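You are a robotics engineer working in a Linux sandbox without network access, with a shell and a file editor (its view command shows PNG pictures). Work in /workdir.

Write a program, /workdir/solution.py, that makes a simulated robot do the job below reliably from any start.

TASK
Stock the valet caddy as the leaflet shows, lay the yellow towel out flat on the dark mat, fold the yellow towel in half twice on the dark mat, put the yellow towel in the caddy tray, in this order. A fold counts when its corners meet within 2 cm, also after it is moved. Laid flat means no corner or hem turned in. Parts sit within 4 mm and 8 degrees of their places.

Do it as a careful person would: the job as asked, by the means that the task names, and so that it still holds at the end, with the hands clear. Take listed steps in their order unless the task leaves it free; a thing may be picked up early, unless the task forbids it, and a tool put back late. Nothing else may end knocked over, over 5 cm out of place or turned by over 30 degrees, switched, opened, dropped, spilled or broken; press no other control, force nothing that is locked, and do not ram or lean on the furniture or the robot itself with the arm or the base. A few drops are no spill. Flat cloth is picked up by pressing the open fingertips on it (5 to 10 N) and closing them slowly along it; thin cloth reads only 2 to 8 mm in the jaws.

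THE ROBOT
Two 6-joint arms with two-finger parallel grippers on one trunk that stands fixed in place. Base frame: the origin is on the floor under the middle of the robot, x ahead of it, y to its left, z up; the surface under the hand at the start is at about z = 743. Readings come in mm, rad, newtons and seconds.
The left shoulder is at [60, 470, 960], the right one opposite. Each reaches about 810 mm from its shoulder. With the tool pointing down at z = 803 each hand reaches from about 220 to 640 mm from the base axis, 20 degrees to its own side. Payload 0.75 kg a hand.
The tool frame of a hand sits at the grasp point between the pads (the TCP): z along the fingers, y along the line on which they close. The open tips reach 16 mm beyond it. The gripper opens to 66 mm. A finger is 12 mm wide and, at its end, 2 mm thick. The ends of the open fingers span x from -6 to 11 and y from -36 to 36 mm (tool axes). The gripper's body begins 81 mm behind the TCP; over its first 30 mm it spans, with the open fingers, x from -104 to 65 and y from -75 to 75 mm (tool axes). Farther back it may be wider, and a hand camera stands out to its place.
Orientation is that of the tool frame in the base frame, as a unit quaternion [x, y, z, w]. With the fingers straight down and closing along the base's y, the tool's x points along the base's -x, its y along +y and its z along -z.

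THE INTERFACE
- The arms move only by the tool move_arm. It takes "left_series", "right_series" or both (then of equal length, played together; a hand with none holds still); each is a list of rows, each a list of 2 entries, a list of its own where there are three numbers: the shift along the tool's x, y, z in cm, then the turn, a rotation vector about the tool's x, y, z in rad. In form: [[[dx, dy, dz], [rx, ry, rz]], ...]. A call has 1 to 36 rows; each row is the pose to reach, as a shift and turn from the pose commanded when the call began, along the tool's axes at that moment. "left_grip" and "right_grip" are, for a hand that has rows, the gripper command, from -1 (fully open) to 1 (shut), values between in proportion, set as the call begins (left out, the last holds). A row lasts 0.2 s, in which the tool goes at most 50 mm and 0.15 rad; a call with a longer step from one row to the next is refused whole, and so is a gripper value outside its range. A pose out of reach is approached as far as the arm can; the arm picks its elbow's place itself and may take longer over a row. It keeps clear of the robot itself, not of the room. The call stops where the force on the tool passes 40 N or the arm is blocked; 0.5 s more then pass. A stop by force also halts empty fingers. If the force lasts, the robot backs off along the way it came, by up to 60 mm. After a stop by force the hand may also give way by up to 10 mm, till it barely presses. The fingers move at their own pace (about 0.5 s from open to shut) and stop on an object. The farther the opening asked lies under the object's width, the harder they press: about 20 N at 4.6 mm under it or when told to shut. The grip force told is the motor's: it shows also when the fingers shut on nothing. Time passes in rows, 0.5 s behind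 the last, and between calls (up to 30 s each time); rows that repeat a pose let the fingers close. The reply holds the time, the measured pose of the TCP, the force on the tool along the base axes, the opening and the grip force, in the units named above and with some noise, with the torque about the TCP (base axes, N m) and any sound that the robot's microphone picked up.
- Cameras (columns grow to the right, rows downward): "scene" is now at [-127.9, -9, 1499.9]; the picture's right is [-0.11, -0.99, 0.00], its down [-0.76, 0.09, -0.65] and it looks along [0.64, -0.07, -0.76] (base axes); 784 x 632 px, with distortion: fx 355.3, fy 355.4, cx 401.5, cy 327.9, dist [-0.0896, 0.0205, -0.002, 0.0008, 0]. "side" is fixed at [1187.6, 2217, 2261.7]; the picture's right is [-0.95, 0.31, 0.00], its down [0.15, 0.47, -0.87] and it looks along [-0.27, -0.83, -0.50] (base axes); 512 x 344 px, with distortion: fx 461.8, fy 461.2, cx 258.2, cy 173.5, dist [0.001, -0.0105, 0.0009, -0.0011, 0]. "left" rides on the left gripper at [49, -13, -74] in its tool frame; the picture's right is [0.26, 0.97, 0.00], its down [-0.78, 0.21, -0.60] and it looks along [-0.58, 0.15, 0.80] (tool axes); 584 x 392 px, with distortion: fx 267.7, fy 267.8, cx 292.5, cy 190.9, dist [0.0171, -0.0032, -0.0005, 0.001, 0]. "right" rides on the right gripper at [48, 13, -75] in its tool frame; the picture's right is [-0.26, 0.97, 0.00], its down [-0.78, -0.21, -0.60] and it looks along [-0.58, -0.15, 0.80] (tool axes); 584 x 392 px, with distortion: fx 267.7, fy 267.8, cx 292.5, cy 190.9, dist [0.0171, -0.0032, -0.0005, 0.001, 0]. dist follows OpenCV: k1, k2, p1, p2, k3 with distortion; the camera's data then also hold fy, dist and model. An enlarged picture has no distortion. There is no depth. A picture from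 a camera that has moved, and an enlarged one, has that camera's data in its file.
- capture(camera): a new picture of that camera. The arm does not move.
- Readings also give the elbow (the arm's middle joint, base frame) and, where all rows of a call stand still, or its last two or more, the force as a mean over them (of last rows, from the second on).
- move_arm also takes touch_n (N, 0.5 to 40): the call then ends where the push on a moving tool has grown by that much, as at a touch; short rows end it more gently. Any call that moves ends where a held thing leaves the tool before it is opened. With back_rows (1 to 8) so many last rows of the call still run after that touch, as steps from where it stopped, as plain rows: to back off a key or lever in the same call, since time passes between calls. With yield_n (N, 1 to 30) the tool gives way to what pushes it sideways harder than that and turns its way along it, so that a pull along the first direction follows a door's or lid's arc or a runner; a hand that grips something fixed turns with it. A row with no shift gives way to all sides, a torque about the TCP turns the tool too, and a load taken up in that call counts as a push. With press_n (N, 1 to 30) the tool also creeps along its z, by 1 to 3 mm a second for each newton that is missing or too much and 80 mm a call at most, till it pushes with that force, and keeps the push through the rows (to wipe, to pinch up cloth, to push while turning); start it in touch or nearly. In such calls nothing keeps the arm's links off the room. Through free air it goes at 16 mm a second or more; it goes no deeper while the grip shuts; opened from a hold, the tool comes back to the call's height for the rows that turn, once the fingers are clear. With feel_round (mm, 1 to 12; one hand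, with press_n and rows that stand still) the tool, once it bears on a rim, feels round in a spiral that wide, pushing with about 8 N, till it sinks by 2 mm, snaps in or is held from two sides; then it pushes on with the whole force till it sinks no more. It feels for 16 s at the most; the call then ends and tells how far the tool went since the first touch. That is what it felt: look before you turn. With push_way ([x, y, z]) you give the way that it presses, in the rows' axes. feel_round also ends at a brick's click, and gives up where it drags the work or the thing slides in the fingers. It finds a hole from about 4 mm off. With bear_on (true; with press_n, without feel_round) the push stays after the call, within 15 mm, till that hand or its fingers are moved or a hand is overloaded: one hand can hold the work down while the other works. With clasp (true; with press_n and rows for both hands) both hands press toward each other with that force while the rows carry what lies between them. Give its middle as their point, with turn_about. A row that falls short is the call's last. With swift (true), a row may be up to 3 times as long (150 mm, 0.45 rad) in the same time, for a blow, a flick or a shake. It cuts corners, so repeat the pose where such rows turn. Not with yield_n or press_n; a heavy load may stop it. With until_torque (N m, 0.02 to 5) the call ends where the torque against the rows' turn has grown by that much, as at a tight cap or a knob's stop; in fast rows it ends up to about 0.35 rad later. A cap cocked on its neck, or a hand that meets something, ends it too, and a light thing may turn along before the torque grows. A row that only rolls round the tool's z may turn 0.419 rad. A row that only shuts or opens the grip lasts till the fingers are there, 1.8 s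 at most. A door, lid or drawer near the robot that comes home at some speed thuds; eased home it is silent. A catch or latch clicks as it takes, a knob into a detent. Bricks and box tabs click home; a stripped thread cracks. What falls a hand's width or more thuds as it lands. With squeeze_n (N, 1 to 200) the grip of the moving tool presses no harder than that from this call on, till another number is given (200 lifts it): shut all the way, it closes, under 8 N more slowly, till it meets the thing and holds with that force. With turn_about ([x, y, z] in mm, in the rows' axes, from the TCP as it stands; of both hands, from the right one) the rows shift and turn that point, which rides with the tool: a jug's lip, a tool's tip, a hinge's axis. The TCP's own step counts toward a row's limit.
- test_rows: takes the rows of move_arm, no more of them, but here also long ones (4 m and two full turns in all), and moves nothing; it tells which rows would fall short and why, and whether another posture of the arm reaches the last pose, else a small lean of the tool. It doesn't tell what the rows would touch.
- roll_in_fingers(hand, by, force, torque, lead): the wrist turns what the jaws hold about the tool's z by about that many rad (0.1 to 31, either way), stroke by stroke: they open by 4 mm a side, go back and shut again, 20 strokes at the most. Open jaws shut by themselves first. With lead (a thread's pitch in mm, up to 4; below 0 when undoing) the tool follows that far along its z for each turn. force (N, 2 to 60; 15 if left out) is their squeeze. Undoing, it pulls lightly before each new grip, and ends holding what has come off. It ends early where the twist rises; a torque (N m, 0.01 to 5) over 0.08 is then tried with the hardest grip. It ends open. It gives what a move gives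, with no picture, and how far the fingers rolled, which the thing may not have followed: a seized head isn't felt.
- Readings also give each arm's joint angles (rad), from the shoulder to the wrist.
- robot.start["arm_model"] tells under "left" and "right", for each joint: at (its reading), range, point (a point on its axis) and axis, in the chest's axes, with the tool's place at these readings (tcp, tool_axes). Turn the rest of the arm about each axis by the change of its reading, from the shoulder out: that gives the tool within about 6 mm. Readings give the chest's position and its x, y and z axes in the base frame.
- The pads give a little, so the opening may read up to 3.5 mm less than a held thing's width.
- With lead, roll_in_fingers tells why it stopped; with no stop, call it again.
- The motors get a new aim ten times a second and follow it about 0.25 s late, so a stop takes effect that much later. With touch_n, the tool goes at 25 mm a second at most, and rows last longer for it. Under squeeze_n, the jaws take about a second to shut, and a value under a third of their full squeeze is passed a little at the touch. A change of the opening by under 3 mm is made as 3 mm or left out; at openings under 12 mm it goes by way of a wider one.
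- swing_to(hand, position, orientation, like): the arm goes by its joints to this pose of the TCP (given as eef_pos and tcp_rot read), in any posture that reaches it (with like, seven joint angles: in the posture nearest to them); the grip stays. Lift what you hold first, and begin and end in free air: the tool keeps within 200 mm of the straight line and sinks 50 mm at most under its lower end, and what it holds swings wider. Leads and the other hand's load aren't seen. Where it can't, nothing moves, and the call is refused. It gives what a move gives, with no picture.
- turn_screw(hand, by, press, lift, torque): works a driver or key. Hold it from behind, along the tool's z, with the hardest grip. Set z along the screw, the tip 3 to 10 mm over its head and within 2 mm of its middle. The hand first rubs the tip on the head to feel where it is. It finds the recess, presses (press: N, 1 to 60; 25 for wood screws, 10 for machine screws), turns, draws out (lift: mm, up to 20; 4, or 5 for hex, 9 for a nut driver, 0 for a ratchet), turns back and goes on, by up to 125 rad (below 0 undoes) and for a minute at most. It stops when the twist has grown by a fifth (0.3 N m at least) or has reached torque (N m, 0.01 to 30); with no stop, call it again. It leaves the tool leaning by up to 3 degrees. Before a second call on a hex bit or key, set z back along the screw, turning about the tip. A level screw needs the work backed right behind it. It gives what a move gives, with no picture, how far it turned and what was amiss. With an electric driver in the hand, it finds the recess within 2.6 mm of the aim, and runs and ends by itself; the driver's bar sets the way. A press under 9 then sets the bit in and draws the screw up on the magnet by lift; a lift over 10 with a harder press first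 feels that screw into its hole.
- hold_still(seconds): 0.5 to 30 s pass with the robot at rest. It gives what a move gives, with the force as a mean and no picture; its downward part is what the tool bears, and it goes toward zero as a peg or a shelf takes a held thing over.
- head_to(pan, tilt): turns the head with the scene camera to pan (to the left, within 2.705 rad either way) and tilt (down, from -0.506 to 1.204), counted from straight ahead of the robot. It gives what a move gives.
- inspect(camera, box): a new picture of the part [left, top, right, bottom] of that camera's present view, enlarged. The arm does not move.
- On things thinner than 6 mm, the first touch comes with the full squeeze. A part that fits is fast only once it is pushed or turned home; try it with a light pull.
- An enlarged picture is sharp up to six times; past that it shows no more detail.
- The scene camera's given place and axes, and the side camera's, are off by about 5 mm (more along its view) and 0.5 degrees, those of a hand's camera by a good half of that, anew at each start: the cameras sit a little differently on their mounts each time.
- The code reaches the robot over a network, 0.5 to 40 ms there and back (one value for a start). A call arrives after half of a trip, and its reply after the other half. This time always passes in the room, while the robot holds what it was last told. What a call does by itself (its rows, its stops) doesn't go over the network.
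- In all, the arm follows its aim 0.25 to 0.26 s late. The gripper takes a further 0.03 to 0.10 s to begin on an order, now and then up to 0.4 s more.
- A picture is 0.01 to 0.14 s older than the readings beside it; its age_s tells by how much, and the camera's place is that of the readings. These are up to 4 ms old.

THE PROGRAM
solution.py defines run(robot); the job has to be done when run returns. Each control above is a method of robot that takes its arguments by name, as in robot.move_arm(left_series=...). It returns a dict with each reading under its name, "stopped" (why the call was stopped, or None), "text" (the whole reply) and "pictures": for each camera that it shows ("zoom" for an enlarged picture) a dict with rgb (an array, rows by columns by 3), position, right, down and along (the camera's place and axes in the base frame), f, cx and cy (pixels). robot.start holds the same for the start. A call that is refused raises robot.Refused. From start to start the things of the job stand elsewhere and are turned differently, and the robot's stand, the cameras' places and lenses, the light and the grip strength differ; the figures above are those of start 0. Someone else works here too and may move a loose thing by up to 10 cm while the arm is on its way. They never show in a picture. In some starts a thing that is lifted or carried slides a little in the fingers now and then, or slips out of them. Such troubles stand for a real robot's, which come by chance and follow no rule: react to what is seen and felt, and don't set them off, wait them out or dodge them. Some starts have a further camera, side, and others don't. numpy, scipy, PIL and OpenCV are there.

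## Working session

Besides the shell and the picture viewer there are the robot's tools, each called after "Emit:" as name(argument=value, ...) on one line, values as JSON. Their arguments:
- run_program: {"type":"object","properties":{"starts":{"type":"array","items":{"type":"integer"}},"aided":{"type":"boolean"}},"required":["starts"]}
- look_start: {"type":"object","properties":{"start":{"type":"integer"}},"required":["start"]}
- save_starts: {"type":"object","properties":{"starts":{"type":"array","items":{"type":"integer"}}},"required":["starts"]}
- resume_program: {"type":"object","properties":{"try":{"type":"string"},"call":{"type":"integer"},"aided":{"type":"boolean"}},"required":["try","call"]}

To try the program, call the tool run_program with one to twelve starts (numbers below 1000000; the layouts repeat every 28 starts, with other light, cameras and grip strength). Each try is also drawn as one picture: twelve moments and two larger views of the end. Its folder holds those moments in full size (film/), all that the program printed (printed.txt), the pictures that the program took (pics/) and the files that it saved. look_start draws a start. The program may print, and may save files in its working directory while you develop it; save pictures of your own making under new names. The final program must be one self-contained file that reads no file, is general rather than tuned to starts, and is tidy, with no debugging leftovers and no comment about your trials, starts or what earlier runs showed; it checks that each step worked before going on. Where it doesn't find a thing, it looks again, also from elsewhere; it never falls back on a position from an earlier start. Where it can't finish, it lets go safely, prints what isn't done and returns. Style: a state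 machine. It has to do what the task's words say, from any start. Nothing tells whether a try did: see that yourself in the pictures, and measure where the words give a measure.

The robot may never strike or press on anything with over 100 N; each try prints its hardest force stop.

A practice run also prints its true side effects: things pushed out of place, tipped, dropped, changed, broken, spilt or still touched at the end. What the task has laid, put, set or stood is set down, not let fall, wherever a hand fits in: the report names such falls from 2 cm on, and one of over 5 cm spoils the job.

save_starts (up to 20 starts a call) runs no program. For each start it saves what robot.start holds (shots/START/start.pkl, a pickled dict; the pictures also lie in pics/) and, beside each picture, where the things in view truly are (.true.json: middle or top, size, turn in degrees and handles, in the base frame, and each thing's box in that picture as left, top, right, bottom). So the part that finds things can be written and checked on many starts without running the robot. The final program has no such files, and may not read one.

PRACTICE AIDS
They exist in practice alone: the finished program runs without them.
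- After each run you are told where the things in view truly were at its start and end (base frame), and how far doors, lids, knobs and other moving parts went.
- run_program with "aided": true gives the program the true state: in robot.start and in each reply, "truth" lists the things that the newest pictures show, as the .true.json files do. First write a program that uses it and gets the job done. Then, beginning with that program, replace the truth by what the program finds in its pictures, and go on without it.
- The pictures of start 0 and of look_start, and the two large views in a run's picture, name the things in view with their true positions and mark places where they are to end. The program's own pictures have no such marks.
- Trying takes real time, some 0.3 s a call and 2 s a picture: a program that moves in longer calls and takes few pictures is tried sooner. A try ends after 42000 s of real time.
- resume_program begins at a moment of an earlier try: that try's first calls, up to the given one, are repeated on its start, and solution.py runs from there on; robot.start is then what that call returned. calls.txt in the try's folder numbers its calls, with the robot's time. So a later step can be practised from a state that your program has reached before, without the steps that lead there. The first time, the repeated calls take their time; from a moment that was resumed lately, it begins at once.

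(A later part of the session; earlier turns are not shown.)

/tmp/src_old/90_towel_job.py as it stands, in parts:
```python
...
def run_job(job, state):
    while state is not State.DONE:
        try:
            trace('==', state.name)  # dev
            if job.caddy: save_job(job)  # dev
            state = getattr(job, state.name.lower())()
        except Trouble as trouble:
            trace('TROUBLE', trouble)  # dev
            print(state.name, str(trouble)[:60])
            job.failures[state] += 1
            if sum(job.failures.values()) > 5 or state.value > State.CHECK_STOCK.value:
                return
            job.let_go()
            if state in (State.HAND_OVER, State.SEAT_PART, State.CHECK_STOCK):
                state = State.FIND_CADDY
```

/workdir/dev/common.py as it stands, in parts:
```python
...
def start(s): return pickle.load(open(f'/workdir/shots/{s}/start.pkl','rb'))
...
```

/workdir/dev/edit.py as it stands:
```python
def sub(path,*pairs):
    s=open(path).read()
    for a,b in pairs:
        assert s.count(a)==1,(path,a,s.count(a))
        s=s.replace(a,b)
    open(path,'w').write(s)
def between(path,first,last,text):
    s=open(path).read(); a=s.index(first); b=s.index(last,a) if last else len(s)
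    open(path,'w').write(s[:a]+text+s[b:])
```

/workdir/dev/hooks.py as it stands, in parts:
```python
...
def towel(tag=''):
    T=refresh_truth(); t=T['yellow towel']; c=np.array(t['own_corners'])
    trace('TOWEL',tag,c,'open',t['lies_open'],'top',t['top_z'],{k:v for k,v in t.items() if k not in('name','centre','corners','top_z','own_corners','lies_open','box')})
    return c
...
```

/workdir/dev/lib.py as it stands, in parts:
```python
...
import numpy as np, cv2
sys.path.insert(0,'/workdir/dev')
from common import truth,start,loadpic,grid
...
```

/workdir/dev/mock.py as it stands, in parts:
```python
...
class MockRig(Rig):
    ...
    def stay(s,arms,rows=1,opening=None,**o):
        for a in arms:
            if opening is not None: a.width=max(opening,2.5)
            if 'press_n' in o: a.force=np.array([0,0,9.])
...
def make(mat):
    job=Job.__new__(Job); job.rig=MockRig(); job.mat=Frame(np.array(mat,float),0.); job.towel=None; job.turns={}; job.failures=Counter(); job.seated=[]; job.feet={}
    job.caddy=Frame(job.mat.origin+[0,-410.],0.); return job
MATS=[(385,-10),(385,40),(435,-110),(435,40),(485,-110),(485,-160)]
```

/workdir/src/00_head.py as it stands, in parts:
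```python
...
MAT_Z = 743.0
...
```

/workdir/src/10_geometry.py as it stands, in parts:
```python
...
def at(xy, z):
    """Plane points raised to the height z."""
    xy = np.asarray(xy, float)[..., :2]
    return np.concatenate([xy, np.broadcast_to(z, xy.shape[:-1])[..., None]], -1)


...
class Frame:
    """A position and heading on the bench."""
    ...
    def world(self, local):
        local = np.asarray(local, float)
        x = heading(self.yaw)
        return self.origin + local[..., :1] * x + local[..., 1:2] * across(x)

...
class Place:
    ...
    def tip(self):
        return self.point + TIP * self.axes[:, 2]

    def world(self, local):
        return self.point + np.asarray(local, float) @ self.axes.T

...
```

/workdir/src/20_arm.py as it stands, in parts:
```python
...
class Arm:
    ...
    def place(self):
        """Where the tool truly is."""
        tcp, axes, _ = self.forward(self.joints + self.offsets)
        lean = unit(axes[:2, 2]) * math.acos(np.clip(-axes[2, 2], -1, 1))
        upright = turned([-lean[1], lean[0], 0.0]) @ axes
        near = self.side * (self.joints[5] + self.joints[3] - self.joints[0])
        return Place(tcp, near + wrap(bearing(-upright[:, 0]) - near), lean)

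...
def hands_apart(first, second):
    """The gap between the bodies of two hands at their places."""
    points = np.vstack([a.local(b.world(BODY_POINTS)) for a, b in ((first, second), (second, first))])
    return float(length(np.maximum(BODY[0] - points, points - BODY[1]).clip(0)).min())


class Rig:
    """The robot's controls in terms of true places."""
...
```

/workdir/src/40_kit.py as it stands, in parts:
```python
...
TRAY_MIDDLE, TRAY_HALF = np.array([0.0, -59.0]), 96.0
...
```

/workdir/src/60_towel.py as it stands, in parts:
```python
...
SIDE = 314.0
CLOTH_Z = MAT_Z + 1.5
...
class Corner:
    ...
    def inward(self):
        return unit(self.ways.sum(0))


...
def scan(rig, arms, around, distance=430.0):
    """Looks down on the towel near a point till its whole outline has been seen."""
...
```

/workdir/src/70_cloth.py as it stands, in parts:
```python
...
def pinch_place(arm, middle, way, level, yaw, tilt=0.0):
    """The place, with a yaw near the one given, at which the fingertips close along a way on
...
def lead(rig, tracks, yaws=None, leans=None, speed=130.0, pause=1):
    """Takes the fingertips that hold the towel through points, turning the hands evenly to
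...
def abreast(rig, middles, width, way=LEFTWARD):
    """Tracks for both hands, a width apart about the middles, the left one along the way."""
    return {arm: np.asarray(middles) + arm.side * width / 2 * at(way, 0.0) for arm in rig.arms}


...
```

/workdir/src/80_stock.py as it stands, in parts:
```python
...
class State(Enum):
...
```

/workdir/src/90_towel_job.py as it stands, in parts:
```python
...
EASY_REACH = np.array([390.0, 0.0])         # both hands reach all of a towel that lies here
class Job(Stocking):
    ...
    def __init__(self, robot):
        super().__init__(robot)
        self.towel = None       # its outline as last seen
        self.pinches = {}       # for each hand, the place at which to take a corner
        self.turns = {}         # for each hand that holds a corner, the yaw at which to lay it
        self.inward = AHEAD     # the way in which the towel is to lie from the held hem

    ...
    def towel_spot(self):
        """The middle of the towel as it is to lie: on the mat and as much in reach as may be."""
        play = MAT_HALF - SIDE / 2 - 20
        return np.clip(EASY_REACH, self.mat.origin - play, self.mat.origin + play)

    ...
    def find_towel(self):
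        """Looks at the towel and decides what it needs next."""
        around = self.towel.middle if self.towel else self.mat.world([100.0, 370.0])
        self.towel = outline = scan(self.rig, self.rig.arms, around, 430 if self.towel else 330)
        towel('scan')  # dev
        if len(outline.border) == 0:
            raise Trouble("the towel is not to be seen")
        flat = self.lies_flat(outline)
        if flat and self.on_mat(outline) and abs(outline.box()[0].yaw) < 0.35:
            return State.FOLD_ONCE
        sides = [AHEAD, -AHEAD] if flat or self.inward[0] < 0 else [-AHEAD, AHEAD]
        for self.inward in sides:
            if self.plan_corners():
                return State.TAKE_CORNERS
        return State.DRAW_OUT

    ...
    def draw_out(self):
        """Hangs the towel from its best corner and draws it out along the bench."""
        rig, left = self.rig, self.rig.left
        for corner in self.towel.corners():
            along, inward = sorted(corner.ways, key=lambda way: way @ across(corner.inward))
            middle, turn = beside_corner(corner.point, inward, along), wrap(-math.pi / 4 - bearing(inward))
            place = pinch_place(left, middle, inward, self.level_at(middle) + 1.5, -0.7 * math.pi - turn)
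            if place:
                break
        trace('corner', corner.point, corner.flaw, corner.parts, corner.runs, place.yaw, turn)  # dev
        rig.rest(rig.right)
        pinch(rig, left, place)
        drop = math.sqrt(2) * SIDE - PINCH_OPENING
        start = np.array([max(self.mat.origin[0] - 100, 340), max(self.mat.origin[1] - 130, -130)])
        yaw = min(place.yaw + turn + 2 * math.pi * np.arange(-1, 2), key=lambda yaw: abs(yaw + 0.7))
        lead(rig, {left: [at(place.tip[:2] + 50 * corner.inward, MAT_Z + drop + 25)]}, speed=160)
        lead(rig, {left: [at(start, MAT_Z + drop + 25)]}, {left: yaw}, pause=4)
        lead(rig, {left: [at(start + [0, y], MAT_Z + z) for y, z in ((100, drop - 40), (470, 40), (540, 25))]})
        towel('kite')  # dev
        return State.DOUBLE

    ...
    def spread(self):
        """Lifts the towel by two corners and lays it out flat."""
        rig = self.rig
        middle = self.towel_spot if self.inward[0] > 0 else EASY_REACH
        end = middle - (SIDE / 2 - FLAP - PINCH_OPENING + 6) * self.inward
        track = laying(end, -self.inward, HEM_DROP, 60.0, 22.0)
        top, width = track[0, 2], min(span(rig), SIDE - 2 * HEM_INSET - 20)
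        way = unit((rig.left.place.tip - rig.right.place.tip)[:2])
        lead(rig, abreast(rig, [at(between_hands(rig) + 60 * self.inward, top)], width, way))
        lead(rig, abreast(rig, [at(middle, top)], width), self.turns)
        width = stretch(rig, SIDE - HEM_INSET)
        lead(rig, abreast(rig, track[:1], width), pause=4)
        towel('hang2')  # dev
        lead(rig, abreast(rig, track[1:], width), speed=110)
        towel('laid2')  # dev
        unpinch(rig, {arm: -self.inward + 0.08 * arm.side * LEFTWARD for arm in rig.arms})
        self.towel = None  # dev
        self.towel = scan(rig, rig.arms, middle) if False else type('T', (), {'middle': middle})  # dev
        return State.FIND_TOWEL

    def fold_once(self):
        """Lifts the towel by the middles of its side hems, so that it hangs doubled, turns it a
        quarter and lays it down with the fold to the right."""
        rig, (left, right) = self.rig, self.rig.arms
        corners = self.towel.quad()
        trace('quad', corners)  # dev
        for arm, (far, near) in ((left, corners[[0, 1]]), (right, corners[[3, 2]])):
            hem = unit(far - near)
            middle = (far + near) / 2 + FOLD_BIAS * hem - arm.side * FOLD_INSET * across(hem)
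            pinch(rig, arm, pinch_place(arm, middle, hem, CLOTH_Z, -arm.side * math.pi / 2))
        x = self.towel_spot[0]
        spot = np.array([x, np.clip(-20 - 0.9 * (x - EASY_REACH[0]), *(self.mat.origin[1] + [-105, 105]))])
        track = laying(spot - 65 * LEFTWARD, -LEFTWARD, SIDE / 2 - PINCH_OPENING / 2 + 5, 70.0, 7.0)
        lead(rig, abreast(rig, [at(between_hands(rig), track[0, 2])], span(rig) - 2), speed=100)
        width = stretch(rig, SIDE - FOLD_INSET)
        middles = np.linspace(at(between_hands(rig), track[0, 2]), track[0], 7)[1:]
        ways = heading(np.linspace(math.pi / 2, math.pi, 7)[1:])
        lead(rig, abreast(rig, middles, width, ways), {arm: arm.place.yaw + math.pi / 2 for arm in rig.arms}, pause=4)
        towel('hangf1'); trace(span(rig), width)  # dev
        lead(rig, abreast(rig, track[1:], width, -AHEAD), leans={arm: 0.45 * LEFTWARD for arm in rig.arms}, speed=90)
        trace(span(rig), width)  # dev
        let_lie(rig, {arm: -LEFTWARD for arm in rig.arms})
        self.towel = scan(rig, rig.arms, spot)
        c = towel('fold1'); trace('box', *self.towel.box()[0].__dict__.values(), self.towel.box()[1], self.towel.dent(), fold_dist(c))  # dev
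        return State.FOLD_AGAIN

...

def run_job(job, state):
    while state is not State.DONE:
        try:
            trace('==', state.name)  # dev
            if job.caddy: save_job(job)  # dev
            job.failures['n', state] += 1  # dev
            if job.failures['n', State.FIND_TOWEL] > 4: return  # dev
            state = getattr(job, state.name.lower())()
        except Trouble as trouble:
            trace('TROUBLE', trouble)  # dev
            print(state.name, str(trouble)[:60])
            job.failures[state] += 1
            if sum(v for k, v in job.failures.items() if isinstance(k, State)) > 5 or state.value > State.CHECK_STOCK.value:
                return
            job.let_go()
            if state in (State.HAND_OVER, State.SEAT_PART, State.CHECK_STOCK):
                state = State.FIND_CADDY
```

```bash
cd /workdir && cat > /tmp/e.py <<'E'
import sys; sys.path.insert(0,'/workdir/dev')
from edit import *
sub('/workdir/src/90_towel_job.py',
("        self.towel = None       # its outline as last seen\n","        self.towel = None       # its outline as last seen\n        self.left_at = None     # where it was last put down\n"),
('''        around = self.towel.middle if self.towel else self.mat.world([100.0, 370.0])
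        self.towel = outline = scan(self.rig, self.rig.arms, around, 430 if self.towel else 330)
''','''        around = self.left_at if self.towel else self.mat.world([100.0, 370.0])
        self.towel = outline = scan(self.rig, self.rig.arms, around, 430 if self.towel else 330)
'''),
('''        self.towel = None  # dev
        self.towel = scan(rig, rig.arms, middle) if False else type('T', (), {'middle': middle})  # dev
''','''        self.left_at = middle
'''),
("            job.failures['n', state] += 1  # dev\n            if job.failures['n', State.FIND_TOWEL] > 4: return  # dev\n","            visits[state] += 1  # dev\n            if visits[State.FIND_TOWEL] > 4: return  # dev\n"),
("sum(v for k, v in job.failures.items() if isinstance(k, State))","sum(job.failures.values())"),
("def run_job(job, state):\n","def run_job(job, state):\n    visits = Counter()\n"))
E
python3 /tmp/e.py
cat > dev/dry2.py <<'E'
"""kinematic dry run of the towel states on all mats"""
from mock import *
import lib,traceback
g=vars(lib); g.update(jaws=lambda *a,**k:None,snap=lambda *a,**k:None,closeup=lambda *a,**k:None,fold_dist=lambda c:0,trace=lambda *a:print(*a) if '-v' in sys.argv else None)
MockRig.press=lambda s,shifts,force,rows,opening=None,**o:s.stay(list(shifts),rows,opening,press_n=force)
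def rect(c,w,h,a=0.): return Frame(np.array(c,float),a).world(np.array([[1,1],[-1,1],[-1,-1],[1,-1]])*[w/2,h/2])
for m in MATS:
  for var in (0,1):
    g['VARIANT']=lambda j:var
    job=make(m); job.left_at=None; job.pinches={}; job.inward=AHEAD; rig=job.rig; L,R=rig.arms; job.locate_caddy=lambda:None
    job.caddy=Frame(job.mat.origin+[0,-410.],1.0+var*2); job.standing=lambda:[]
    st=State.FIND_TOWEL; c=job.mat.world([110,370]); rig.polys=[c+np.array([[-160,0],[-60,-100],[80,-70],[80,70],[-60,100]])]; seq=[]; n=0
    try:
        while st is not State.DONE:
            if st is State.DOUBLE: h=L.place.tip[:2]; rig.polys=[h+np.array([[0,0],[-90,-310],[0,-400],[90,-310]])]; rig.taut=315
            if st is State.TAKE_SECOND: h=L.place.tip[:2]; rig.polys=[h+np.array([[0,0],[-215,-215],[0,-430]])]
            if st is State.SPREAD:
                rig.taut=284; n+=1; mid=job.towel_spot if job.inward[0]>0 else EASY_REACH; rig.polys=[rect(mid,SIDE-(30 if n==1 and var else 0),SIDE)]
            if st is State.FOLD_ONCE:
                rig.taut=270; x=job.towel_spot[0]; ys=np.clip(-20-.9*(x-390),*(job.mat.origin[1]+[-105,105])); ol=g['let_lie']
                def ll(r,o): r.polys=[rect([x,ys],SIDE,160)]; ol(r,o); g['let_lie']=ol
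                g['let_lie']=ll
            if st is State.FOLD_AGAIN:
                def ll(r,o): r.polys=[rect([max(m[0]-80,400),ys],160,160)]; ol(r,o); g['let_lie']=ol
                g['let_lie']=ll
            if st is State.STOW:
                def ll(r,o): r.polys=[rect(job.caddy.world(TRAY_MIDDLE),160,160)]; ol(r,o); g['let_lie']=ol
                g['let_lie']=ll
            seq.append(st.name[:9]); st=getattr(job,st.name.lower())()
            if len(seq)>16: break
        print(m,var,'ok',len(seq),round(rig.maxlean,2))
    except Exception as e:
        tb=traceback.extract_tb(sys.exc_info()[2]); print(m,var,seq[-1],repr(e)[:90],[(f.name,f.lineno) for f in tb[1:3]])
        if 'ol' in globals(): g['let_lie']=ol
E
cd dev && time python3 dry2.py
```

```text
(385, -10) 0 FOLD_ONCE Trouble('the hands would meet') [('fold_once', 169), ('lead', 85)]
(385, -10) 1 FOLD_ONCE Trouble('the hands would meet') [('fold_once', 169), ('lead', 85)]
(385, 40) 0 DOUBLE Trouble('the right hand does not reach the towel') [('double', 102), ('pinch', 65)]
(385, 40) 1 DOUBLE Trouble('the right hand does not reach the towel') [('double', 102), ('pinch', 65)]
(435, -110) 0 FOLD_ONCE Trouble('the hands would meet') [('fold_once', 169), ('lead', 85)]
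(435, -110) 1 FOLD_ONCE Trouble('the hands would meet') [('fold_once', 169), ('lead', 85)]
(435, 40) 0 DOUBLE Trouble('the right hand does not reach the towel') [('double', 102), ('pinch', 65)]
(435, 40) 1 DOUBLE Trouble('the right hand does not reach the towel') [('double', 102), ('pinch', 65)]
(485, -110) 0 FOLD_ONCE Trouble('the hands would meet') [('fold_once', 169), ('lead', 85)]
(485, -110) 1 FOLD_ONCE Trouble('the hands would meet') [('fold_once', 169), ('lead', 85)]
(485, -160) 0 DOUBLE Trouble('the right hand does not reach the towel') [('double', 102), ('pinch', 65)]
(485, -160) 1 DOUBLE Trouble('the right hand does not reach the towel') [('double', 102), ('pinch', 65)]
real	0m33.612s
user	0m31.633s
sys	0m2.501s
```

```bash
cd /workdir && cat > /tmp/e.py <<'E'
import sys; sys.path.insert(0,'/workdir/dev')
from edit import *
sub('/workdir/src/90_towel_job.py',
("np.array([max(self.mat.origin[0] - 100, 340), max(self.mat.origin[1] - 130, -130)])","np.array([max(self.mat.origin[0] - 120, 325), max(self.mat.origin[1] - 150, -160)])"),
("[at(start + [0, y], MAT_Z + z) for y, z in ((100, drop - 40), (470, 40), (540, 25))]","[[start[0], y, MAT_Z + z] for y, z in ((start[1] + 100, drop - 40), (315, 50), (375, 25))]"),
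("pinch_place(arm, middle, hem, CLOTH_Z, -arm.side * math.pi / 2))\n        x =","pinch_place(arm, middle, hem, CLOTH_Z, -math.pi / 2))\n        x ="))
E
python3 /tmp/e.py; cd dev && python3 dry2.py
```

```text
(385, -10) 0 FOLD_ONCE Trouble('the hands would meet') [('fold_once', 169), ('lead', 85)]
(385, -10) 1 FOLD_ONCE Trouble('the hands would meet') [('fold_once', 169), ('lead', 85)]
(385, 40) 0 FOLD_ONCE Trouble('the hands would meet') [('fold_once', 169), ('lead', 85)]
(385, 40) 1 FOLD_ONCE Trouble('the hands would meet') [('fold_once', 169), ('lead', 85)]
(435, -110) 0 FOLD_ONCE Trouble('the hands would meet') [('fold_once', 169), ('lead', 85)]
(435, -110) 1 FOLD_ONCE Trouble('the hands would meet') [('fold_once', 169), ('lead', 85)]
(435, 40) 0 FOLD_ONCE Trouble('the hands would meet') [('fold_once', 169), ('lead', 85)]
(435, 40) 1 FOLD_ONCE Trouble('the hands would meet') [('fold_once', 169), ('lead', 85)]
(485, -110) 0 FOLD_ONCE Trouble('the hands would meet') [('fold_once', 169), ('lead', 85)]
(485, -110) 1 FOLD_ONCE Trouble('the hands would meet') [('fold_once', 169), ('lead', 85)]
(485, -160) 0 FOLD_ONCE Trouble('the hands would meet') [('fold_once', 169), ('lead', 85)]
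(485, -160) 1 FOLD_ONCE Trouble('the hands would meet') [('fold_once', 169), ('lead', 85)]
```

```bash
cd /workdir && sed -n 165,170p src/90_towel_job.py | cut -c1-140; cd dev && cat >> mock.py <<'E'
if '-h' in sys.argv:
    _ka=Rig._keep_apart
    def ka(s,ways):
        try: _ka(s,ways)
        except Trouble:
            now={a:a.place for a in s.arms}
            for ps in list(zip(*ways.values()))[::2]:
                P={**now,**dict(zip(ways,ps))}; print([(np.round(p.tip),round(p.yaw,2),np.round(p.lean,2)) for p in P.values()],round(hands_apart(*P.values())))
            sys.exit()
    Rig._keep_apart=ka
E
python3 dry2.py -h | sed 's/array//g'
```

```text
        lead(rig, abreast(rig, [at(between_hands(rig), track[0, 2])], span(rig) - 2), speed=100)
        width = stretch(rig, SIDE - FOLD_INSET)
        middles = np.linspace(at(between_hands(rig), track[0, 2]), track[0], 7)[1:]
        ways = heading(np.linspace(math.pi / 2, math.pi, 7)[1:])
        lead(rig, abreast(rig, middles, width, ways), {arm: arm.place.yaw + math.pi / 2 for arm in rig.arms}, pause=4)
        towel('hangf1'); trace(span(rig), width)  # dev
[(([371., 143., 918.]), np.float64(-1.46), ([0., 0.])), (([ 408., -137.,  918.]), np.float64(-1.45), ([0., 0.]))] 113
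[(([345., 152., 918.]), np.float64(-1.28), ([0., 0.])), (([ 435., -113.,  918.]), np.float64(-1.28), ([0., 0.]))] 110
[(([328., 156., 918.]), np.float64(-1.16), ([0., 0.])), (([452., -95., 918.]), np.float64(-1.16), ([0., 0.]))] 110
[(([310., 158., 918.]), np.float64(-1.01), ([0., 0.])), (([470., -71., 918.]), np.float64(-1.01), ([0.04, 0.03]))] 111
[(([300., 158., 918.]), np.float64(-0.93), ([0., 0.])), (([480., -56., 918.]), np.float64(-0.92), ([0.11, 0.11]))] 112
[(([290., 158., 918.]), np.float64(-0.84), ([0., 0.])), (([489., -41., 918.]), np.float64(-0.84), ([0.18, 0.18]))] 113
[(([283., 156., 918.]), np.float64(-0.75), ([0., 0.])), (([497., -24., 918.]), np.float64(-0.75), ([0.24, 0.25]))] 108
[(([272., 152., 918.]), np.float64(-0.61), ([0., 0.])), (([508.,   2., 918.]), np.float64(-0.61), ([0.31, 0.33]))] 98
[(([266., 149., 918.]), np.float64(-0.52), ([0., 0.])), (([514.,  20., 918.]), np.float64(-0.52), ([0.37, 0.4 ]))] 87
[(([259., 143., 918.]), np.float64(-0.38), ([0., 0.])), (([521.,  48., 918.]), np.float64(-0.38), ([0.43, 0.49]))] 68
[(([254., 139., 918.]), np.float64(-0.29), ([0., 0.])), (([526.,  66., 918.]), np.float64(-0.28), ([0.49, 0.57]))] 55
[(([252., 134., 918.]), np.float64(-0.19), ([0., 0.])), (([527.,  86., 918.]), np.float64(-0.19), ([0.55, 0.65]))] 37
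[(([251., 130., 918.]), np.float64(-0.1), ([0., 0.])), (([529., 105., 918.]), np.float64(-0.09), ([0.6 , 0.74]))] 20
[(([249., 125., 918.]), np.float64(-0.0), ([0., 0.])), (([531., 125., 918.]), np.float64(0.0), ([0.68, 0.86]))] 3
```

```bash
cd /workdir && cat > /tmp/e.py <<'E'
import sys; sys.path.insert(0,'/workdir/dev')
from edit import *
sub('/workdir/src/90_towel_job.py',
("""        x = self.towel_spot[0]
        spot = np.array([x, np.clip(-20 - 0.9 * (x - EASY_REACH[0]), *(self.mat.origin[1] + [-105, 105]))])
""","""        spot = np.array([self.towel_spot[0], max(self.mat.origin[1] - 110, -110)])
"""))
sub('/workdir/dev/dry2.py',("ys=np.clip(-20-.9*(x-390),*(job.mat.origin[1]+[-105,105]))","ys=max(m[1]-110,-110)"))
E
python3 /tmp/e.py; cd dev && python3 dry2.py
```

```text
(385, -10) 0 STOW IndexError('too many indices for array: array is 0-dimensional, but 1 were indexed') [('stow', 242), ('local', 59)]
(385, -10) 1 STOW IndexError('too many indices for array: array is 0-dimensional, but 1 were indexed') [('stow', 242), ('local', 59)]
(385, 40) 0 STOW IndexError('too many indices for array: array is 0-dimensional, but 1 were indexed') [('stow', 242), ('local', 59)]
(385, 40) 1 STOW IndexError('too many indices for array: array is 0-dimensional, but 1 were indexed') [('stow', 242), ('local', 59)]
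(435, -110) 0 STOW IndexError('too many indices for array: array is 0-dimensional, but 1 were indexed') [('stow', 242), ('local', 59)]
(435, -110) 1 STOW IndexError('too many indices for array: array is 0-dimensional, but 1 were indexed') [('stow', 242), ('local', 59)]
(435, 40) 0 STOW IndexError('too many indices for array: array is 0-dimensional, but 1 were indexed') [('stow', 242), ('local', 59)]
(435, 40) 1 STOW IndexError('too many indices for array: array is 0-dimensional, but 1 were indexed') [('stow', 242), ('local', 59)]
(485, -110) 0 FOLD_ONCE Trouble('the hands would meet') [('fold_once', 168), ('lead', 85)]
(485, -110) 1 FOLD_ONCE Trouble('the hands would meet') [('fold_once', 168), ('lead', 85)]
(485, -160) 0 FOLD_ONCE Trouble('the hands would meet') [('fold_once', 168), ('lead', 85)]
(485, -160) 1 FOLD_ONCE Trouble('the hands would meet') [('fold_once', 168), ('lead', 85)]
```

```bash
cd /workdir && cat > /tmp/e.py <<'E'
import sys; sys.path.insert(0,'/workdir/dev')
from edit import *
sub('/workdir/src/90_towel_job.py',
("""        lead(rig, abreast(rig, middles, width, ways), {arm: arm.place.yaw + math.pi / 2 for arm in rig.arms}, pause=4)
""","""        yaws = {arm: arm.place.yaw + math.pi / 2 for arm in rig.arms}
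        lead(rig, abreast(rig, middles, width, ways), yaws, {left: 0.35 * AHEAD}, pause=4)
"""))
sub('/workdir/dev/dry2.py',("g.update(jaws","g.update(towel=lambda *a:np.zeros((4,3)),jaws"))
E
python3 /tmp/e.py; cd dev && python3 dry2.py
```

```text
(385, -10) 0 ok 9 1.15
(385, -10) 1 ok 12 1.15
(385, 40) 0 ok 9 0.95
(385, 40) 1 ok 12 0.95
(435, -110) 0 ok 9 1.15
(435, -110) 1 ok 15 1.15
(435, 40) 0 ok 9 0.95
(435, 40) 1 ok 15 0.95
(485, -110) 0 ok 9 1.25
(485, -110) 1 FOLD_AGAI Trouble('the left hand does not reach the towel') [('fold_again', 188), ('press_down', 44)]
(485, -160) 0 ok 9 1.3
(485, -160) 1 FOLD_AGAI Trouble('the left hand does not reach the towel') [('fold_again', 188), ('press_down', 44)]
```

```bash
cd /workdir && ls && ls src dev exp && wc -l src/* && cat dev/b.sh && cat dev/build.py && cat dev/hooks.py
```

```text
dev
exp
pics
runs
shots
solution.py
src
start0
view
dev:
__pycache__
align.py
b.sh
build.py
common.py
design.py
dry.py
dry2.py
edit.py
explib.py
fing.py
fitcal.py
fric.py
hooks.py
lag.py
lag2.py
lib.py
mkres.py
mock.py
plot.py
show.py
stiff.py
t.py
t_black.py
t_black2.py
t_cal.py
t_hover.py
t_kit.py
v1.py
v2.py
v3.py
vclose.py
vheap.py
vheld.py
vhover.py
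vmix.py
vout.py

exp:
base.py
c1.py
c2.py
cl.py
cm.py
e1.py
e2.py
e2b.py
e3.py
e4.py
e5.py
full.py
res.py
s1.py
s2.py
s3.py
s4.py
s5.py
s6.py
s7.py
s8.py
stock.py
t1.py
tw.py

src:
00_head.py
10_geometry.py
20_arm.py
30_calibration.py
40_kit.py
50_handling.py
60_towel.py
70_cloth.py
80_stock.py
90_towel_job.py
   31 src/00_head.py
  179 src/10_geometry.py
  325 src/20_arm.py
  140 src/30_calibration.py
  293 src/40_kit.py
  224 src/50_handling.py
  174 src/60_towel.py
  150 src/70_cloth.py
  220 src/80_stock.py
  271 src/90_towel_job.py
 2007 total
#!/bin/bash
# b.sh exp1 exp2 ... : concatenates experiments and builds
cd /workdir; rm -f /tmp/exp.py; for f in "$@"; do cat exp/$f.py >> /tmp/exp.py; done; python3 dev/build.py /tmp/exp.py
"""build.py [exp.py|final]  -> /workdir/solution.py"""
import sys,glob,re
mode=sys.argv[1]
src=''.join(open(f).read() for f in sorted(glob.glob('/workdir/src/*.py')))
if mode=='final':
    src='\n'.join(l for l in src.split('\n') if not l.rstrip().endswith('# dev')).rstrip()+'\n'
else:
    src+='\n'+open('/workdir/dev/hooks.py').read()+'\n'+open(mode).read()
compile(src,'solution.py','exec')
open('/workdir/solution.py','w').write(src)
# ---- development hooks
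import pickle as _pickle, time as _time, os as _os, traceback as _tb
class Dev:
    cur=None; first=0
    def __init__(s,robot):
        s._r=robot; s.start=robot.start; s.Refused=robot.Refused; s.n=0; s.t=robot.start.get('time',0); s.t0=_time.time()
        s.f=open('log.txt','w'); s.T={}; s.calls=open('calls.pkl','wb'); Dev.cur=s; s._note('start',{},robot.start); s.k=0; s.pics=[]
        _os.makedirs('dbg',exist_ok=True)
    def _note(s,name,kw,r):
        for t in r.get('truth') or []: s.T[t['name']]=t
        s.t=r.get('time',s.t)
        _pickle.dump((s.n,name,kw,{k:v for k,v in r.items() if k!='pictures'}),s.calls); s.calls.flush()
    def __getattr__(s,name):
        def call(**kw):
            s.n+=1; r=getattr(s._r,name)(**kw); s._note(name,kw,r)
            extra=[l for l in r['text'].split('\n') if any(w in l for w in ('stopped','reach','sound','heard','left the','slip','thud','click')) and 'as much as was asked' not in l]
            if extra and name!='test_rows': trace('   !',name,' | '.join(extra)[:260])
            return r
        return call
def _fmt(a):
    if isinstance(a,np.ndarray): return str(np.round(a.astype(float),1 if np.abs(a).max(initial=0)>5 else 2).tolist()).replace(' ','')
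    if isinstance(a,(float,np.floating)): return '%.2f'%a
    if isinstance(a,(list,tuple)): return '['+','.join(_fmt(x) for x in a)+']'
    return str(a)
def trace(*a):
    s=Dev.cur; print(f'[{s.n+Dev.first} {s.t:.0f}s {_time.time()-s.t0:.0f}r]',*[_fmt(x) for x in a],file=s.f,flush=True)
def keep(tag,obj=None,**kw):
    """saves views (as png + pickle) or other objects"""
    s=Dev.cur; s.k+=1; base=f'dbg/{s.k:03d}_{tag}'
    def pack(o):
        if isinstance(o,View):
            d=dict(o.__dict__); d['rgb']=cv2.imencode('.png',o.rgb)[1]; d['free']=cv2.imencode('.png',o.free.astype(np.uint8))[1]
            return ('View',{k:v for k,v in d.items() if k in('rgb','free','origin','axes','lens','distortion','size','joints','eye')})
        if isinstance(o,(Frame,Place)): return (type(o).__name__,dict(o.__dict__))
        if isinstance(o,Arm): return o.name
        if isinstance(o,(list,tuple)): return [pack(x) for x in o]
        if isinstance(o,dict): return {pack(k):pack(x) for k,x in o.items()}
        return o
    _pickle.dump(dict(obj=pack(obj),truth=dict(s.T),n=s.n,**pack(kw)),open(base+'.pkl','wb'))
def refresh_truth():
    s=Dev.cur; s.capture(camera='scene'); return s.T
def snap(tag,c,h):
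    """scene zoom for my own eyes"""
    s=Dev.cur; v=View(s.start['pictures']['scene']) if 'scene' in s.start['pictures'] else getattr(s,'_sv',None) if '_sv' in s.__dict__ else None
    if v is None: v=s._sv=View(s.capture(camera='scene')['pictures']['scene'])
    P=np.array([[c[0]+a*h[0],c[1]+b*h[1],c[2]+e*h[2]] for a in (-1,1) for b in (-1,1) for e in (-1,1)])
    uv=v.project(P); lo=np.maximum(uv.min(0),0); hi=np.minimum(uv.max(0),[783,631])
    z=View(s.inspect(camera='scene',box=[int(lo[0]),int(lo[1]),int(hi[0]),int(hi[1])])['pictures']['zoom']); keep(tag,z); return z
def guarded(fn):
    def run(robot):
        d=Dev(robot)
        try: fn(d)
        except Exception: trace('CRASH',_tb.format_exc()[-900:]); print('CRASH',_tb.format_exc()[-200:])
        trace('end')
    return run
def report(part):
    if not Dev.cur.T: return
    T=refresh_truth(); t=T['valet caddy']; F=Frame(np.array(t['centre'][:2]),math.radians(t['yaw']))
    trace('RESULT',part.colour,F.local(T[part.name]['centre']),T[part.name]['centre'][2],T[part.name]['tilt'],t['centre'])
def towel(tag=''):
    T=refresh_truth(); t=T['yellow towel']; c=np.array(t['own_corners'])
    trace('TOWEL',tag,c,'open',t['lies_open'],'top',t['top_z'],{k:v for k,v in t.items() if k not in('name','centre','corners','top_z','own_corners','lies_open','box')})
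    return c
def save_job(job,name='job'):
    rig=job.rig
    d=dict(start={k:v for k,v in Dev.cur.start.items() if k!='pictures'},arms=[dict(offsets=a.offsets,mount=a.mount,lag=a.lag,gains=a.gains) for a in rig.arms],
           mat=(job.mat.origin,job.mat.yaw),caddy=(job.caddy.origin,job.caddy.yaw) if job.caddy else None,n=Dev.cur.n,first=Dev.first)
    _pickle.dump(d,open(name+'.pkl','wb')); trace('SAVED',name)
def scene(mat,tag,z=800.,h=(260,330,80)): return snap(tag,at(mat.origin+[0,40],z),h)
def jaws(rig,arm,tag='jaws'):
    if not Dev.jaws: return
    u,w=(292+(35 if arm.name=='left' else -35)*0,150)
    z=rig._true_view(arm,Dev.cur.inspect(camera=arm.name,box=[u-110,w-100,u+110,w+120])['pictures']['zoom']); keep(tag,z)
Dev.jaws=False
```

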